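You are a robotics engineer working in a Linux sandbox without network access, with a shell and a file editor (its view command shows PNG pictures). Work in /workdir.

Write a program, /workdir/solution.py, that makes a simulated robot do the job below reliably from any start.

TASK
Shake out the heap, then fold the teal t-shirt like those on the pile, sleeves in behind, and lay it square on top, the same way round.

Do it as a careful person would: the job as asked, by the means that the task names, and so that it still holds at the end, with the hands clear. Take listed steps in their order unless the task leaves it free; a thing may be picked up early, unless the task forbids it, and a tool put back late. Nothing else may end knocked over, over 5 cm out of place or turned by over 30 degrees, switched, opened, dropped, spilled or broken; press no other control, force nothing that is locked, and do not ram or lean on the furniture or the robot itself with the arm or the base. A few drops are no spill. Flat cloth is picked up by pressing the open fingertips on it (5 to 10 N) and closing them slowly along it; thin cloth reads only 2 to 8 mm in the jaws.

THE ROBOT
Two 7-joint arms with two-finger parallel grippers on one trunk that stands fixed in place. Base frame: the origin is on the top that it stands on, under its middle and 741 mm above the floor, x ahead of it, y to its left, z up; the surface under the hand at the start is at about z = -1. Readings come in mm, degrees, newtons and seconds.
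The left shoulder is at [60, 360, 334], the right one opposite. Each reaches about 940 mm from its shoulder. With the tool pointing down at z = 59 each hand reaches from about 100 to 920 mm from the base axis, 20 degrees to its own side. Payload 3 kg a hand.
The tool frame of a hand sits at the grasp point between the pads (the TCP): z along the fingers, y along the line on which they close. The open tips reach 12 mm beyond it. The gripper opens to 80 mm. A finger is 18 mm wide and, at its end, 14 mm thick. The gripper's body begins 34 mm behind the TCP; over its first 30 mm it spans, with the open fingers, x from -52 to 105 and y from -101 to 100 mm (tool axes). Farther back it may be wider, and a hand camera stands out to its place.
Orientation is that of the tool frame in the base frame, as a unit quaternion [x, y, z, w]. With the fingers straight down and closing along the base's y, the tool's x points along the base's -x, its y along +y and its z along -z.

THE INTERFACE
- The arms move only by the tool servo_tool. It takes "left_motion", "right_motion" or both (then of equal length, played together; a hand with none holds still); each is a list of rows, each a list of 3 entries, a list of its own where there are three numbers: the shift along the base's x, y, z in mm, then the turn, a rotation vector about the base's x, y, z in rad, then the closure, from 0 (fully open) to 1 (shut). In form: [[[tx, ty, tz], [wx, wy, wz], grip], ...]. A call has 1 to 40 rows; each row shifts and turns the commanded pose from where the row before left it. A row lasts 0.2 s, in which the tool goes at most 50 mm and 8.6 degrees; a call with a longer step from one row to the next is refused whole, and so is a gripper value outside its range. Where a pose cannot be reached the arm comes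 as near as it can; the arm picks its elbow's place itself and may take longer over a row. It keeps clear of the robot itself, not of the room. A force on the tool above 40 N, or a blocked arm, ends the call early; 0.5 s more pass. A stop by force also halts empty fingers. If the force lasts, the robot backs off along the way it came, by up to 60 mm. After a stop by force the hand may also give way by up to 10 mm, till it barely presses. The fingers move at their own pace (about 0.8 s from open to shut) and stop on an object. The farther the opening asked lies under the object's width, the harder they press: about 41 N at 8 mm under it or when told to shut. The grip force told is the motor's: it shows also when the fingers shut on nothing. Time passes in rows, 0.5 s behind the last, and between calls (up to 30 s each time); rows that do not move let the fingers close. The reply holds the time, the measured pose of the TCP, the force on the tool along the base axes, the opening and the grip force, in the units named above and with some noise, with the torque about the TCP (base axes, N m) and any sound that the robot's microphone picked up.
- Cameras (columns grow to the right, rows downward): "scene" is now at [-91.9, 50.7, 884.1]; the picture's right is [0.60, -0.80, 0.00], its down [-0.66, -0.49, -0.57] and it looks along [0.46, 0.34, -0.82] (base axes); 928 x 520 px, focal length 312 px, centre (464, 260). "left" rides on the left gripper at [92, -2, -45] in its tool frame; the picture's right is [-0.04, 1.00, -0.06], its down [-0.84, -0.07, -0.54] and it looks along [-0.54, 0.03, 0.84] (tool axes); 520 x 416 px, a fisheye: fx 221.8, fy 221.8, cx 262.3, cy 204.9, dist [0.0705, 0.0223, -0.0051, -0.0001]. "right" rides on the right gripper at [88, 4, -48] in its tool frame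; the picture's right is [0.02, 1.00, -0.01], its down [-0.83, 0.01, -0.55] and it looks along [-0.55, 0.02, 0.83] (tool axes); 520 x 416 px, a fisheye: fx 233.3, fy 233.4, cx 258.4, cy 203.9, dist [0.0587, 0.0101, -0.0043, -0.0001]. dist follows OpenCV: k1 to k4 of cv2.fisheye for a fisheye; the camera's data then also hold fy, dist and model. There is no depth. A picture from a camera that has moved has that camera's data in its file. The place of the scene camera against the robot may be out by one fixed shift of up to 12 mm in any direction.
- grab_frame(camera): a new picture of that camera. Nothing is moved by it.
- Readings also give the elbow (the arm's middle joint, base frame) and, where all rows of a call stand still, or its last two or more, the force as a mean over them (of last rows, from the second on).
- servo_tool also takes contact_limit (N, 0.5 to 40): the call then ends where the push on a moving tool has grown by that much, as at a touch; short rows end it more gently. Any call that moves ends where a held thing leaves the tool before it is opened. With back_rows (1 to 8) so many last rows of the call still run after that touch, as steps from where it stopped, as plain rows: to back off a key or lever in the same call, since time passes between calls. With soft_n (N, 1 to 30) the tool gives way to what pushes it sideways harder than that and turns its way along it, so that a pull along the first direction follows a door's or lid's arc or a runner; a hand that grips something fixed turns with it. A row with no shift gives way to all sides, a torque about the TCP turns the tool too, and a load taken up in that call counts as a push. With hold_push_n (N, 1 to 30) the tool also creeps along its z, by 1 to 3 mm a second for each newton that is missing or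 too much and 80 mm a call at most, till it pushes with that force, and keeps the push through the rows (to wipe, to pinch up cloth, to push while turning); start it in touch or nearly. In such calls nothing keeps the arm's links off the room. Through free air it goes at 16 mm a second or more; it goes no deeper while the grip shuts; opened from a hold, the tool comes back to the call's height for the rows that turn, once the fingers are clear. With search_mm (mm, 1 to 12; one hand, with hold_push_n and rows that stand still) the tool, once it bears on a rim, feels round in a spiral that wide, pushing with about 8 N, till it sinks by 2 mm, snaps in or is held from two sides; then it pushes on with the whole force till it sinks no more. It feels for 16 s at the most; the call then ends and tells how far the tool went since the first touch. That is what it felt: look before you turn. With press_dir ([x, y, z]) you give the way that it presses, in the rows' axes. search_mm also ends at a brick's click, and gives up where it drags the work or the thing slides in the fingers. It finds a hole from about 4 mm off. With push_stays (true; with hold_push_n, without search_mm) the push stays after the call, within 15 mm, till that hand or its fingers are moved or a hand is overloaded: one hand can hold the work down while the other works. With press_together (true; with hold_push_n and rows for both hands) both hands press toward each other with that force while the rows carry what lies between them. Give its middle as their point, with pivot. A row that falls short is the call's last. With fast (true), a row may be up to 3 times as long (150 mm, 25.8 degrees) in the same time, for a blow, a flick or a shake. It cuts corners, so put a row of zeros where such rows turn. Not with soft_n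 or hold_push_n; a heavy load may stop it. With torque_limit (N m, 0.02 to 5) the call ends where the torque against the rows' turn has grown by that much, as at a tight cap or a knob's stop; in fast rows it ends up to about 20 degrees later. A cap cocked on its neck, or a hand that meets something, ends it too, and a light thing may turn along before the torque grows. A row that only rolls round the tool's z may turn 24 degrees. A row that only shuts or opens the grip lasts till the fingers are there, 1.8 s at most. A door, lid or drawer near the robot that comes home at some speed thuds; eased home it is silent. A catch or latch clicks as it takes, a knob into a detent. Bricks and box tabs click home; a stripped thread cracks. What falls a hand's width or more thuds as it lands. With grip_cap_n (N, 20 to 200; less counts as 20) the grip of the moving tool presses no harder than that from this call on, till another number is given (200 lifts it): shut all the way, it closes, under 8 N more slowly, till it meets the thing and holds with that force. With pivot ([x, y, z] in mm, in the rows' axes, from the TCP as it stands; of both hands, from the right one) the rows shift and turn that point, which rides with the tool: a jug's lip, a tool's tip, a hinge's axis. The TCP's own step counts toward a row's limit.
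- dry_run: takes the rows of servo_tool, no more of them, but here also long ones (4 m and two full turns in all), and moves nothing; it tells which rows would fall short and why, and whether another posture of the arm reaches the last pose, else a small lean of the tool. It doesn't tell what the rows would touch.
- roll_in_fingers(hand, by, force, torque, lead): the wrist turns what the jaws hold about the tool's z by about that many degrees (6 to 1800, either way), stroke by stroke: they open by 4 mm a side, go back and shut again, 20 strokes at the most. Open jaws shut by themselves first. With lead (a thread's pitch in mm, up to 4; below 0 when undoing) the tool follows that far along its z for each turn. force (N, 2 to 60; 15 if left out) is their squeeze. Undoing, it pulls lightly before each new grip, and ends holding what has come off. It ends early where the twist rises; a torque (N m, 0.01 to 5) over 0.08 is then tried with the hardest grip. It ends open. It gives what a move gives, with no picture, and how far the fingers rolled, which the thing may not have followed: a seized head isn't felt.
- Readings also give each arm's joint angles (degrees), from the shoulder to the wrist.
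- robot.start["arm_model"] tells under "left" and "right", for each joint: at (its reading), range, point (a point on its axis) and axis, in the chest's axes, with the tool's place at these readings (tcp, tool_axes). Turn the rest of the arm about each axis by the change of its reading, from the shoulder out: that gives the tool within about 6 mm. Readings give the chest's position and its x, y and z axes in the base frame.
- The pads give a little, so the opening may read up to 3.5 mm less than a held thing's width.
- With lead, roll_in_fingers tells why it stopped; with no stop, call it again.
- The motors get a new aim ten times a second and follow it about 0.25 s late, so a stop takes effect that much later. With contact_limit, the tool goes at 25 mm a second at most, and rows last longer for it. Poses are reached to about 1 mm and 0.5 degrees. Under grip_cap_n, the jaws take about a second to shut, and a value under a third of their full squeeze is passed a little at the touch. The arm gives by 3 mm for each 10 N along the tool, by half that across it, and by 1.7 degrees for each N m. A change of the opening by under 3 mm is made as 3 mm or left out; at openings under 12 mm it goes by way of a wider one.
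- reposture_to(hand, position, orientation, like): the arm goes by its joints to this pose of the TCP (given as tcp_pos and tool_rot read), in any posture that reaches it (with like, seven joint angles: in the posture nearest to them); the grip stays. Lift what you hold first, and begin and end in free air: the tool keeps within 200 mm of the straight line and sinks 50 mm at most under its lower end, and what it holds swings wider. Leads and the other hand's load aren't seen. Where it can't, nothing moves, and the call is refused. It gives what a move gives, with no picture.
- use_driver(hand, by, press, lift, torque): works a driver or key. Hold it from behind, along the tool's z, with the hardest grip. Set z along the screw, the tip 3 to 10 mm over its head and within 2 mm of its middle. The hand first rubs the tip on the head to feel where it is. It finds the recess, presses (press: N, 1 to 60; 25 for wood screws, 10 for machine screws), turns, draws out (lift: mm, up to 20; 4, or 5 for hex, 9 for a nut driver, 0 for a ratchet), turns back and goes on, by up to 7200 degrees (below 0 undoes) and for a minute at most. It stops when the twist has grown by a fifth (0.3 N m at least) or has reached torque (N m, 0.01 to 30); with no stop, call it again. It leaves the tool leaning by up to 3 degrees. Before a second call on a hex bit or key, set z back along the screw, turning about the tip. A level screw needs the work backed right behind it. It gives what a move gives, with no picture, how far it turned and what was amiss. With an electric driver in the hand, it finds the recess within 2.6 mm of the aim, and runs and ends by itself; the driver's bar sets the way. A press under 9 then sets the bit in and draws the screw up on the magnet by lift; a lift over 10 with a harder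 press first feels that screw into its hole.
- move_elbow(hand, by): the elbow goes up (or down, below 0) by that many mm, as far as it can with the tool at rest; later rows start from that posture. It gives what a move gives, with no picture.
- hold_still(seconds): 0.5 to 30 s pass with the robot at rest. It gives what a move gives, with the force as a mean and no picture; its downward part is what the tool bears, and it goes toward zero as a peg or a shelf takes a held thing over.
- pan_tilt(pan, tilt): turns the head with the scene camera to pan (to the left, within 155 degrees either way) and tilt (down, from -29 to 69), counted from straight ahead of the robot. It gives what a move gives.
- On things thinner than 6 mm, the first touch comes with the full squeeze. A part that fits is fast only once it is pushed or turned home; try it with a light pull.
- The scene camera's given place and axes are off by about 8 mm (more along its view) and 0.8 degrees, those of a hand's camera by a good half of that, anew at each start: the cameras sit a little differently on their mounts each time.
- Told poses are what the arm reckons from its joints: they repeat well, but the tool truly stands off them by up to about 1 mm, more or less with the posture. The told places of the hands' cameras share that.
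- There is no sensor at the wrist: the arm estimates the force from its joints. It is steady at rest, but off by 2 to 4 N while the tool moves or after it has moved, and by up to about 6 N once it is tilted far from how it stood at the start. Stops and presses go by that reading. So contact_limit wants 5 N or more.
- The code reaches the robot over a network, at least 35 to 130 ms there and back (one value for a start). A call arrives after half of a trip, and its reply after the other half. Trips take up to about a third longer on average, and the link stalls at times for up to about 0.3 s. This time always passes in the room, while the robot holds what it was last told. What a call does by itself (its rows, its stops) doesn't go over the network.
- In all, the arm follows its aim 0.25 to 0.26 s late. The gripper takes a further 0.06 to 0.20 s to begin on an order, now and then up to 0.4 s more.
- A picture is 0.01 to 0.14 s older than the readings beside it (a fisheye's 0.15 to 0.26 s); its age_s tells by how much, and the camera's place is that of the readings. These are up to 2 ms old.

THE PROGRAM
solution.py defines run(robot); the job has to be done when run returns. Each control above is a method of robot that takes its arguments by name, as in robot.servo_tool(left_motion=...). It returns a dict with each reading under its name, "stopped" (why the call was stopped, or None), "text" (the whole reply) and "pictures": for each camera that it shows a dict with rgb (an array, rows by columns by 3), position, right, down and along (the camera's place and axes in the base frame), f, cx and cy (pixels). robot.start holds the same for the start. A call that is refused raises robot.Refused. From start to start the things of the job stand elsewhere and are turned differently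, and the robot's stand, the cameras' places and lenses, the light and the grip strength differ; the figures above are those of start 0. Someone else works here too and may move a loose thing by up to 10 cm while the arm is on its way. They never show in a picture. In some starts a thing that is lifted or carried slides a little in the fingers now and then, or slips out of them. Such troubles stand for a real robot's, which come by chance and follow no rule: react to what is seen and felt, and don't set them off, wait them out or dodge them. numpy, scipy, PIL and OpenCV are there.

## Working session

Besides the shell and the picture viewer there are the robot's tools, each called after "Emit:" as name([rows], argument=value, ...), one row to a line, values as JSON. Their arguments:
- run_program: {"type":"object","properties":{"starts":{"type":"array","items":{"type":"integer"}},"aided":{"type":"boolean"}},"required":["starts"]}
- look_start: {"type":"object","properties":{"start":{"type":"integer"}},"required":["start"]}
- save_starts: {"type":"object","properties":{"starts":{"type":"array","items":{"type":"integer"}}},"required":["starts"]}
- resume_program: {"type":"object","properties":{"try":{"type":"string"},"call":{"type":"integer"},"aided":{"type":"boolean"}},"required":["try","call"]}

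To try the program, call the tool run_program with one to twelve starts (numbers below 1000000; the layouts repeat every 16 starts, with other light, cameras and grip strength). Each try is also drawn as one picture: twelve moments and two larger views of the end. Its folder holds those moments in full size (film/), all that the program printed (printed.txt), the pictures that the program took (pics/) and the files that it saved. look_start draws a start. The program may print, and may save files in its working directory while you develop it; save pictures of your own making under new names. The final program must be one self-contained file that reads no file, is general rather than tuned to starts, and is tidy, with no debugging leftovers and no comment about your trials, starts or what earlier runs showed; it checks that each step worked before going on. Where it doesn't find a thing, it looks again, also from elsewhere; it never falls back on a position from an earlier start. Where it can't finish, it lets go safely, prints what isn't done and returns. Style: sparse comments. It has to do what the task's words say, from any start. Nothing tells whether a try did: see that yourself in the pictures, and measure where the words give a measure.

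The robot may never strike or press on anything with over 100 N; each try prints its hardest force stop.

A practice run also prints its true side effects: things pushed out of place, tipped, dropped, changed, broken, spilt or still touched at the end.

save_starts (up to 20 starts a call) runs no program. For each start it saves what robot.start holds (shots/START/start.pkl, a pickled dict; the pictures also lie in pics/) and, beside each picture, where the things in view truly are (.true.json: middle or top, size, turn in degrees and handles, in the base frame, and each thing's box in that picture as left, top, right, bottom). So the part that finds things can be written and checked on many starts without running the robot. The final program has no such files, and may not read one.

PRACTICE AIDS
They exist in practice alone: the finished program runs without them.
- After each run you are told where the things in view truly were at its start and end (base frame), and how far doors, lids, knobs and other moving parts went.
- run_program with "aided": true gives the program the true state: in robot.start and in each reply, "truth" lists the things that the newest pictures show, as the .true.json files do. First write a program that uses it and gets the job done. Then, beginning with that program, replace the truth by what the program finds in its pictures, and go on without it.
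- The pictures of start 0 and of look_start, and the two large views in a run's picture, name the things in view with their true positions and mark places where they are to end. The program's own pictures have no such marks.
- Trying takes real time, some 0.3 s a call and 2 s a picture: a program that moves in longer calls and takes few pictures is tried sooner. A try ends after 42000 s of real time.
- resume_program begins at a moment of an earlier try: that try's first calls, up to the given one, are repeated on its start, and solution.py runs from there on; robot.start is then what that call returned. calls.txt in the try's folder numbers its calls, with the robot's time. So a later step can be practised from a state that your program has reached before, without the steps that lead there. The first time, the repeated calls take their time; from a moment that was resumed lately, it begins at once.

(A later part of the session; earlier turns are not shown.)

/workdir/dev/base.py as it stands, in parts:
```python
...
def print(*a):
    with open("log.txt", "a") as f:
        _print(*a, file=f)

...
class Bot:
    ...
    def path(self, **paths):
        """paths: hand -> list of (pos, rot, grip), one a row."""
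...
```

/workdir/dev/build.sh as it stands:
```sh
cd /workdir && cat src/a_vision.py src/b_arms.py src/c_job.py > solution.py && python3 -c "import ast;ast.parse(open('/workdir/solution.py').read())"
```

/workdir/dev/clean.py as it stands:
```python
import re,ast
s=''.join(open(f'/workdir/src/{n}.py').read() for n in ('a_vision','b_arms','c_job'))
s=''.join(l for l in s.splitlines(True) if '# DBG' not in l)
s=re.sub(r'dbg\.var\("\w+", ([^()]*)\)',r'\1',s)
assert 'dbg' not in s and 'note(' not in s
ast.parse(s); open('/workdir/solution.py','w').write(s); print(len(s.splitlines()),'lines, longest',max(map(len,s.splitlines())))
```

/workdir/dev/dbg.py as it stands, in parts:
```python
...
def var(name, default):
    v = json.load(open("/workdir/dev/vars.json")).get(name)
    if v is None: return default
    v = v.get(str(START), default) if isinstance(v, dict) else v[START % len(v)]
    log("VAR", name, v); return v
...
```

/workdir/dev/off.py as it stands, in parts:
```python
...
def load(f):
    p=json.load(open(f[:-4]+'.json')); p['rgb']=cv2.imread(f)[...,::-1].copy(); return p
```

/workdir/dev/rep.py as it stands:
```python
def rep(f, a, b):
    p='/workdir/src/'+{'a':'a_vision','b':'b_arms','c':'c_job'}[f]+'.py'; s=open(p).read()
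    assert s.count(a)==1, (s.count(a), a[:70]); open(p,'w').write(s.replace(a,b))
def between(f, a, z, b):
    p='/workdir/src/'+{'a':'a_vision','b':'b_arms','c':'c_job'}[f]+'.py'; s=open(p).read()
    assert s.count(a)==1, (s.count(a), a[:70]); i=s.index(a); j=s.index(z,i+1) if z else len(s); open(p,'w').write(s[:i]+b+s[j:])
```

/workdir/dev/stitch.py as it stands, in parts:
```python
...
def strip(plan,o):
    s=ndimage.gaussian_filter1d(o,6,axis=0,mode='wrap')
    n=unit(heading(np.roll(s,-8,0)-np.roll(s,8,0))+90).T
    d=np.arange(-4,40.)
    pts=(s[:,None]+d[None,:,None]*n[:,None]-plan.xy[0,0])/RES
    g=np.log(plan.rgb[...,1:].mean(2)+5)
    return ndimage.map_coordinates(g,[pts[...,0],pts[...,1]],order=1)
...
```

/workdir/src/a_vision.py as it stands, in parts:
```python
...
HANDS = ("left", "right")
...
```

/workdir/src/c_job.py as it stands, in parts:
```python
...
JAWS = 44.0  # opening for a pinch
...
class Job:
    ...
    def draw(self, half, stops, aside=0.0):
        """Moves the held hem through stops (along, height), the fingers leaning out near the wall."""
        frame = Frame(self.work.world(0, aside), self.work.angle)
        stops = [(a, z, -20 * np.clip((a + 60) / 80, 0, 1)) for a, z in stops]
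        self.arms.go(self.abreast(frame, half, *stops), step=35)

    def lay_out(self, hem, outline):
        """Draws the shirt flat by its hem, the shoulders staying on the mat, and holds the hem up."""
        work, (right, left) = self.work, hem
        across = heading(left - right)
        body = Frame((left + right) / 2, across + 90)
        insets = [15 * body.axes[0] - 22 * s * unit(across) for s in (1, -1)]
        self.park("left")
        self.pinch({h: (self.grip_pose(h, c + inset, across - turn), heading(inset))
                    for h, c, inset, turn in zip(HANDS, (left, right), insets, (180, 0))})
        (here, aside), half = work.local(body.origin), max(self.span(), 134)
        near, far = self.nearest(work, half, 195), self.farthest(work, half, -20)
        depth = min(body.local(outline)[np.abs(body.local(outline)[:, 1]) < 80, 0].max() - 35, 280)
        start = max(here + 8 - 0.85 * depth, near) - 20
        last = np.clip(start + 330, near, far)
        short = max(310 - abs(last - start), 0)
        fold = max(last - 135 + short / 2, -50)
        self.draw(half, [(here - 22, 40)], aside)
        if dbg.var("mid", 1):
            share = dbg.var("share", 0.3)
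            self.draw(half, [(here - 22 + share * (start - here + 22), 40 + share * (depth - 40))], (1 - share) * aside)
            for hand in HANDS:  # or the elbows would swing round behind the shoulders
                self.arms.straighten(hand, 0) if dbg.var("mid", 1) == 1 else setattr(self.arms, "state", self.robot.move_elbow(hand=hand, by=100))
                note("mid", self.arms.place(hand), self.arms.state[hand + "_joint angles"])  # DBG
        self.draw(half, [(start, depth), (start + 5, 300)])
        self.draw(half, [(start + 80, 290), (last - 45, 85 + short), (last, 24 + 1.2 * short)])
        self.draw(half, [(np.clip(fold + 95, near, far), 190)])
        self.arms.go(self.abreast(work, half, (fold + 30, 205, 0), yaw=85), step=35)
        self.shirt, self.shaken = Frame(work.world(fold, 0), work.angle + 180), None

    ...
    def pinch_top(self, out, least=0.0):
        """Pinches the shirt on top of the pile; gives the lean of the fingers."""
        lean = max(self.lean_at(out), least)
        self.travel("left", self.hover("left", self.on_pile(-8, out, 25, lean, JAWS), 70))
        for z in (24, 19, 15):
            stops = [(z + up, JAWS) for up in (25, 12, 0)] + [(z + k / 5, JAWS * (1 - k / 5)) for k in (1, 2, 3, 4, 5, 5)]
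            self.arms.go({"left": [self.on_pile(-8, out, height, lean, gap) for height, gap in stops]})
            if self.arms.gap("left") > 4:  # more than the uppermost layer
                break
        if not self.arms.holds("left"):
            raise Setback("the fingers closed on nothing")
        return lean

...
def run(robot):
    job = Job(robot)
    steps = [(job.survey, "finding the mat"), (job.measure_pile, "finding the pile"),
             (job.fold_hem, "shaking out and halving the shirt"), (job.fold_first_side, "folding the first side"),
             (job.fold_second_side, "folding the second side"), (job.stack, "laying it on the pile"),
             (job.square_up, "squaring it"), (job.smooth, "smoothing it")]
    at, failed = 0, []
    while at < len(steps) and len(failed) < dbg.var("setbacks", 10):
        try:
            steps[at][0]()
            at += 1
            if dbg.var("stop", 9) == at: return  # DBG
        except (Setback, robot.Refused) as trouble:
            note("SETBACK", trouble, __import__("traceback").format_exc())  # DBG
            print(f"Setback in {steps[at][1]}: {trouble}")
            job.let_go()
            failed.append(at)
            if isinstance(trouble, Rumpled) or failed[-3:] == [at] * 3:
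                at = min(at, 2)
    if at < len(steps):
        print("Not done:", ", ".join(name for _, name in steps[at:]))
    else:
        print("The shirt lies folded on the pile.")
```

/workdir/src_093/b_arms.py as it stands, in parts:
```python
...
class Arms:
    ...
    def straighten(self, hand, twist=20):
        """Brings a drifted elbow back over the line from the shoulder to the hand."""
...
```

Emit:
run_program(starts=[208,209,206,199], aided=true)

```text
start 208: the program ran to its end; ended at 159 s after 62 calls; force stops 0; side effects: none; picture: runs/095_start208/film.png
truly, at the start (base frame, mm): teal t-shirt middle [365.0, 460.0, 31.0], its own corners (two of the hem, then the upper outer ends) [[289.0, 437.0, 0.0], [357.0, 462.0, 0.0], [436.0, 376.0, 0.0], [294.0, 522.0, 0.0]], the middle of its top edge [451.0, 458.0, 4.0], 21% lying open; centre cap middle [239.0, 645.0, 18.0], turned 101.0 degrees; hour marker middle [158.0, 558.0, 15.0], turned 101.0 degrees; hour hand middle [192.0, 622.0, 16.0], turned -169.0 degrees; quarter marker middle [150.0, 598.0, 15.0], turned 101.0 degrees; hour marker middle [117.0, 550.0, 15.0], turned 101.0 degrees; dial nut middle [227.0, 704.0, 16.0], turned 101.0 degrees; clock movement middle [296.0, 733.0, 31.0], turned -79.0 degrees; clock parts board middle [214.0, 671.0, 8.0], turned -79.0 degrees; hour marker middle [143.0, 637.0, 15.0], turned 101.0 degrees; quarter marker middle [109.0, 590.0, 15.0], turned 101.0 degrees; hour marker middle [135.0, 676.0, 15.0], turned 101.0 degrees; hour marker middle [101.0, 629.0, 15.0], turned 101.0 degrees; rubber washer middle [216.0, 763.0, 15.0], turned 101.0 degrees; minute hand middle [171.0, 733.0, 16.0], turned -169.0 degrees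; quarter marker middle [128.0, 715.0, 15.0], turned 101.0 degrees
truly, at the end (base frame, mm): teal t-shirt middle [365.0, 460.0, 31.0], its own corners (two of the hem, then the upper outer ends) [[289.0, 437.0, 0.0], [357.0, 462.0, 0.0], [436.0, 376.0, 0.0], [294.0, 522.0, 0.0]], the middle of its top edge [451.0, 458.0, 4.0], 21% lying open; yellow towel middle [488.0, -278.0, 23.0], its own corners [[384.0, -259.0, 21.0], [464.0, -347.0, 0.0], [582.0, -244.0, 0.0], [415.0, -225.0, 0.0]], 19% lying open

start 209: the program ran to its end; ended at 164 s after 74 calls; force stops 0; side effects: none; picture: runs/095_start209/film.png
truly, at the start (base frame, mm): teal t-shirt middle [388.0, 414.0, 27.0], its own corners (two of the hem, then the upper outer ends) [[314.0, 386.0, -4.0], [380.0, 416.0, -4.0], [465.0, 336.0, -4.0], [312.0, 471.0, -4.0]], the middle of its top edge [474.0, 419.0, 0.0], 21% lying open; hour marker middle [184.0, 540.0, 10.0], turned 96.0 degrees; centre cap middle [272.0, 620.0, 14.0], turned 96.0 degrees; quarter marker middle [180.0, 580.0, 10.0], turned 96.0 degrees; hour marker middle [143.0, 535.0, 10.0], turned 96.0 degrees; hour hand middle [224.0, 600.0, 12.0], turned -174.0 degrees; quarter marker middle [138.0, 575.0, 10.0], turned 96.0 degrees; hour marker middle [176.0, 619.0, 10.0], turned 96.0 degrees; clock parts board middle [249.0, 648.0, 3.0], turned -84.0 degrees; dial nut middle [265.0, 680.0, 12.0], turned 96.0 degrees; hour marker middle [134.0, 615.0, 10.0], turned 96.0 degrees; hour marker middle [171.0, 659.0, 10.0], turned 96.0 degrees; clock movement middle [336.0, 703.0, 26.0], turned -84.0 degrees
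truly, at the end (base frame, mm): teal t-shirt middle [388.0, 414.0, 27.0], its own corners (two of the hem, then the upper outer ends) [[314.0, 386.0, -4.0], [380.0, 416.0, -4.0], [465.0, 336.0, -4.0], [312.0, 471.0, -4.0]], the middle of its top edge [474.0, 419.0, 0.0], 21% lying open; yellow towel middle [448.0, -320.0, 19.0], its own corners [[346.0, -293.0, 17.0], [418.0, -387.0, -4.0], [544.0, -293.0, -4.0], [379.0, -261.0, -4.0]], 19% lying open

start 206: the program ran to its end; ended at 166 s after 74 calls; force stops 0; side effects: none; picture: runs/095_start206/film.png
truly, at the start (base frame, mm): teal t-shirt middle [291.0, 431.0, 22.0], its own corners (two of the hem, then the upper outer ends) [[213.0, 418.0, -8.0], [284.0, 434.0, -8.0], [351.0, 339.0, -9.0], [227.0, 501.0, -9.0]], the middle of its top edge [376.0, 418.0, -5.0], 20% lying open; centre cap middle [237.0, 626.0, 9.0], turned 98.0 degrees; hour marker middle [151.0, 544.0, 6.0], turned 98.0 degrees; hour hand middle [189.0, 606.0, 7.0], turned -172.0 degrees; quarter marker middle [146.0, 584.0, 6.0], turned 98.0 degrees; hour marker middle [109.0, 539.0, 6.0], turned 98.0 degrees; dial nut middle [229.0, 686.0, 8.0], turned 98.0 degrees; hour marker middle [140.0, 624.0, 6.0], turned 98.0 degrees; clock parts board middle [213.0, 654.0, -1.0], turned -82.0 degrees; clock movement middle [299.0, 711.0, 22.0], turned -82.0 degrees; quarter marker middle [104.0, 578.0, 6.0], turned 98.0 degrees; hour marker middle [99.0, 618.0, 6.0], turned 98.0 degrees; hour marker middle [135.0, 663.0, 6.0], turned 98.0 degrees
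truly, at the end (base frame, mm): teal t-shirt middle [291.0, 431.0, 22.0], its own corners (two of the hem, then the upper outer ends) [[213.0, 418.0, -8.0], [284.0, 434.0, -8.0], [351.0, 339.0, -9.0], [227.0, 501.0, -9.0]], the middle of its top edge [376.0, 418.0, -5.0], 20% lying open; yellow towel middle [434.0, -310.0, 14.0], its own corners [[331.0, -285.0, 12.0], [406.0, -377.0, -9.0], [529.0, -280.0, -9.0], [364.0, -252.0, -9.0]], 19% lying open

start 199: the program ran to its end; ended at 162 s after 75 calls; force stops 0; side effects: none; picture: runs/095_start199/film.png
truly, at the start (base frame, mm): teal t-shirt middle [375.0, 449.0, 28.0], its own corners (two of the hem, then the upper outer ends) [[299.0, 426.0, -2.0], [368.0, 451.0, -2.0], [446.0, 365.0, -3.0], [304.0, 511.0, -3.0]], the middle of its top edge [462.0, 447.0, 2.0], 21% lying open; hour marker middle [212.0, 636.0, 12.0], turned 96.0 degrees; hour marker middle [170.0, 632.0, 12.0], turned 96.0 degrees; quarter marker middle [208.0, 676.0, 12.0], turned 96.0 degrees; centre cap middle [300.0, 717.0, 15.0], turned 96.0 degrees; hour hand middle [252.0, 697.0, 13.0], turned -174.0 degrees; quarter marker middle [166.0, 671.0, 12.0], turned 96.0 degrees; hour marker middle [203.0, 716.0, 12.0], turned 96.0 degrees; clock parts board middle [277.0, 744.0, 5.0], turned -84.0 degrees; hour marker middle [162.0, 711.0, 12.0], turned 96.0 degrees; dial nut middle [293.0, 776.0, 14.0], turned 96.0 degrees; hour marker middle [199.0, 755.0, 12.0], turned 96.0 degrees; clock movement middle [364.0, 799.0, 28.0], turned -84.0 degrees; hour marker middle [157.0, 751.0, 12.0], turned 96.0 degrees
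truly, at the end (base frame, mm): teal t-shirt middle [375.0, 449.0, 28.0], its own corners (two of the hem, then the upper outer ends) [[299.0, 426.0, -2.0], [368.0, 451.0, -2.0], [446.0, 365.0, -3.0], [304.0, 511.0, -3.0]], the middle of its top edge [462.0, 447.0, 2.0], 21% lying open; yellow towel middle [476.0, -223.0, 21.0], its own corners [[374.0, -197.0, 18.0], [447.0, -290.0, -3.0], [573.0, -196.0, -3.0], [408.0, -165.0, -3.0]], 19% lying open
```

```bash
cd /workdir && for s in 208 209 206 199; do echo "== $s"; python3 - <<E
import re
for l in open('runs/095_start$s/log.txt'):
    if '.pinch<' in l: print()
    if re.match(r'\s+\.(draw|lay_out)<',l): print([eval(q)[2] for q in re.findall(r'q(\[[^\]]*\])',l)],end=' ')
    if l.startswith('mid'): print('m%d'%eval(re.findall(r'(\[[^\]]*\])',l)[1])[2],end=' ')
    if l.startswith('FAILED'): print(l.strip(),end=' ')
print()
E
done
```

```text
== 208

[-14, -20] [-131, -35] [-51, -21] [-81, -48] [-96, -29] 
[-5, -19] [-132, -11] [-63, -16] [-87, -22] [-96, 2] 
[-15, -17] [-128, -124] [-111, -98] FAILED an arm fell short of its pose 
[-27, -21] [-24, -26] [-15, -21] [-52, -41] [-60, -19] 
== 209

[-8, -19] [-53, -23] m-5 m-25 [4, -18] [-16, -16] [1, -31] [9, -10] 
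[-7, -29] [-27, -35] m8 m21 [10, 31] [-12, 7] [18, 18] [21, 46] 
[-21, -19] [-23, -21] m32 m28 [28, 30] [12, 9] [32, 26] [51, 55] 
[-13, -4] [-39, 1] m7 m-24 [13, -15] [-1, -18] [23, -28] [17, -7] 
== 206

[-10, -18] [-55, -14] m22 m-2 [19, 6] [0, -10] [24, -3] [26, 17] 
[-29, -27] [26, -35] m9 m-16 [8, -12] [-11, -17] [18, -22] [19, 3] 
[-31, -17] [12, -52] m12 m-1 [14, 4] [-7, -11] [13, -4] [23, 16] 
[-8, -5] [-23, -3] m23 m-2 [20, 4] [22, -14] [44, -8] [42, 14] 
== 199

[-7, -20] [-63, -25] m-63 m-25 [-32, -18] [-11, -16] [-64, -32] [-57, -11] 
[14, -28] [-51, -37] m-50 m-30 [-30, -31] [-7, -22] [-55, -37] [-47, -16] 
[-13, -19] [-50, -50] m-49 m-44 [-30, -35] [-16, -19] [-52, -47] [-37, -29] 
[-13, -4] [-38, 0] m-38 m0 [-15, 8] [-21, -12] [-27, -5] [-30, 15] 
```

```bash
cd /workdir && python3 - <<'E'
import sys,json; sys.path.insert(0,'dev')
from rep import *
between('c','        if dbg.var("mid", 1):','        self.draw(half, [(start, depth), (start + 5, 300)])','''        self.draw(half - 3, [(0.7 * (here - 22) + 0.3 * start, 28 + 0.3 * depth)], 0.7 * aside)
        for hand in HANDS:  # or an elbow would swing round behind its shoulder
            self.arms.straighten(hand)
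''')
rep('c','dbg.var("setbacks", 10)','dbg.var("setbacks", 8)')
rep('c','''            stops = [(z + up, JAWS) for up in (25, 12, 0)] + [(z + k / 5, JAWS * (1 - k / 5)) for k in (1, 2, 3, 4, 5, 5)]
''','''            stops = [(z + up, JAWS) for up in (25, 12, 0)]
            stops += [(z + k, JAWS * (1 - k)) for k in (0.2, 0.4, 0.6, 0.8, 1, 1)]
''')
json.dump({},open('dev/vars.json','w'))
E
bash dev/build.sh; f=$(ls shots/*/pics/*.true.json | head -3); python3 - <<E
import json,glob
for f in glob.glob('shots/*/pics/*scene*.true.json')[:2]+glob.glob('start0/pics/*.json'):
    t=json.load(open(f)); s=json.dumps(t); i=s.find('folded'); print(f, s[max(i-20,0):i+330] if i>0 else '')
E
cat dev/reg.py | head -30; python3 - <<'E'
import glob,re,numpy as np
rows=[]
for d in sorted(glob.glob('/workdir/runs/0[89]*')):
    try: L=open(d+'/log.txt').read().splitlines()
    except: continue
    c=None
    for l in L:
        if l.startswith('crease'): c=[float(x) for x in re.findall(r'-?[\d.]+',l)]
        if l.startswith('packet') and c: rows.append((int(d.split('/')[-1][:3]),c[0],c[2],float(l.split()[-1]))); c=None
R=np.array(rows); R=R[R[:,3]<215]
N=R[R[:,0]<89]; print(len(N),N.mean(0),N.std(0),N.min(0),N.max(0))
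A=np.c_[R[:,1]-77,R[:,2]-235,np.ones(len(R))]; w=np.linalg.lstsq(A,R[:,3],rcond=None)[0]; print(w,np.std(A@w-R[:,3]))
E
```

```text
shots/3/pics/000_scene.true.json 
shots/54/pics/000_scene.true.json 
start0/pics/000_left.json 
start0/pics/000_scene.json 
start0/pics/000_right.json 
import sys,glob,re,numpy as np
rows=[]
for d in sorted([x for r in sys.argv[1].split(',') for x in glob.glob(f'/workdir/runs/{r}*')]):
    try:
        L=open(d+'/log.txt').read().splitlines()
        P=[l for l in L if l.startswith('print')]
        if not P: continue
        t=[l for l in L if l.startswith('   truth')][-1]
        c=np.array(re.findall(r'\((-?\d+),(-?\d+),(-?\d+)\)',t),float)
        k=c[:4]; o=k[k[:,1]>0]; i=k[k[:,1]<0]
        num=lambda l:[float(x) for x in re.findall(r'-?\d+\.?\d*',l)]
        cr=num([l for l in L if l.startswith('crease')][-1]); pk=num([l for l in L if l.startswith('packet')][-1]); hv=num([l for l in L if l.startswith('halved')][-1])
        g=float(re.search(r' g(\S+)',[l for l in L if '.stack<' in l][-1])[1]); g2=float(re.search(r' g(\S+)',[l for l in L if '.lay_over<fold_second' in l][-1])[1])
        ip=[j for j,l in enumerate(L) if l.startswith('packet')][-1]; tp=[l for l in L[:ip] if l.startswith('   truth')][-1]
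        cp=np.array(re.findall(r'\((-?\d+),(-?\d+),(-?\d+)\)',tp),float)[:4]
        rows.append([int(d.split('start')[1]),hv[4],hv[-1],hv[-2],*cr,pk[1],cp[cp[:,1]>0,1].mean()-cp[cp[:,1]<0,1].mean(),g2*10,g*10,num(P[0])[1],num(P[0])[2],o[:,1].mean()-i[:,1].mean(),np.ptp(k[:,1]),c[8,1]-(o[:,1].mean()+i[:,1].mean())/2,num(P[-1])[2]])
    except Exception as e: pass
R=np.array(rows); R=R[np.argsort(R[:,6])]
print('start necky cuff1 along    c1  line reach    pk   pkt    g2     g first    s1 wmean  wmax  nrel shown')
for r in list(R)+[R.mean(0),R.std(0)]: print(' '.join('%5.0f'%x for x in r))
for j in (11,13,14,15,16): print(' '.join('%5.2f'%x for x in np.corrcoef(R.T)[j]))
23 [ 84.86956522  77.43043478 236.5173913  167.23478261] [ 2.99716312  6.41949712 10.51134593  6.40099236] [ 82.   65.2 216.3 148.6] [ 88.   93.1 261.7 180.7]
[-5.13473338e-03  4.52397252e-01  1.64926799e+02] 8.559740768570876
```

```bash
cd /workdir && python3 dev/clean.py; python3 dev/lint.py; awk 'length>120{print FILENAME": "FNR": "length}' solution.py; grep -nE 'dbg|note\(|DBG' solution.py; python3 -m py_compile solution.py && wc -l solution.py; cp -r src src_096; sed -n '/def spread/,/def lies_ahead/p' solution.py
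```

```text
1104 lines, longest 119
unused globals set()
1104 solution.py
    def spread(self):
        """Shakes the shirt out until it lies flat and face down, its hem in the hands."""
        for _ in range(10):
            outline, sewn = self.find_shirt()
            if outline is None:
                self.pinch_top(np.clip(self.inspect()[1] + 25, -20, 60))
                self.bring("left", 480)
            elif (hem := find_hem(outline, sewn)) and self.lies_ahead(hem) and count_in(self.tried, hem) < 2:
                self.tried.append(hem)
                self.lay_out(hem, outline)
                face_up, self.collar, sleeve = self.view_shoulders()
                if sleeve > self.sleeve:
                    return
                if face_up:  # left and right have to change places
                    self.arms.go({"right": [self.arms.shifted("right", (0, 40, z), 36) for z in (0, 80)]})
                    self.bring("left", 480)
                else:
                    self.sleeve = max(self.sleeve - 8, 172)
                    self.shake_out()
            elif tips := self.pick_corners(outline, sewn):
                self.tried.append([c[0] for c in tips.values()])
                self.take_corners(tips, outline)
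                self.shake_out()
            else:
                tip = max(corners(outline), key=lambda c: c[2] - 0.2 * length(c[0] - self.work.world(-130, -100)))
                self.fetch(tip[0] + 24 * unit(tip[1]))
        raise Setback("the shirt did not come to lie flat")

    def lies_ahead(self, hem):
```

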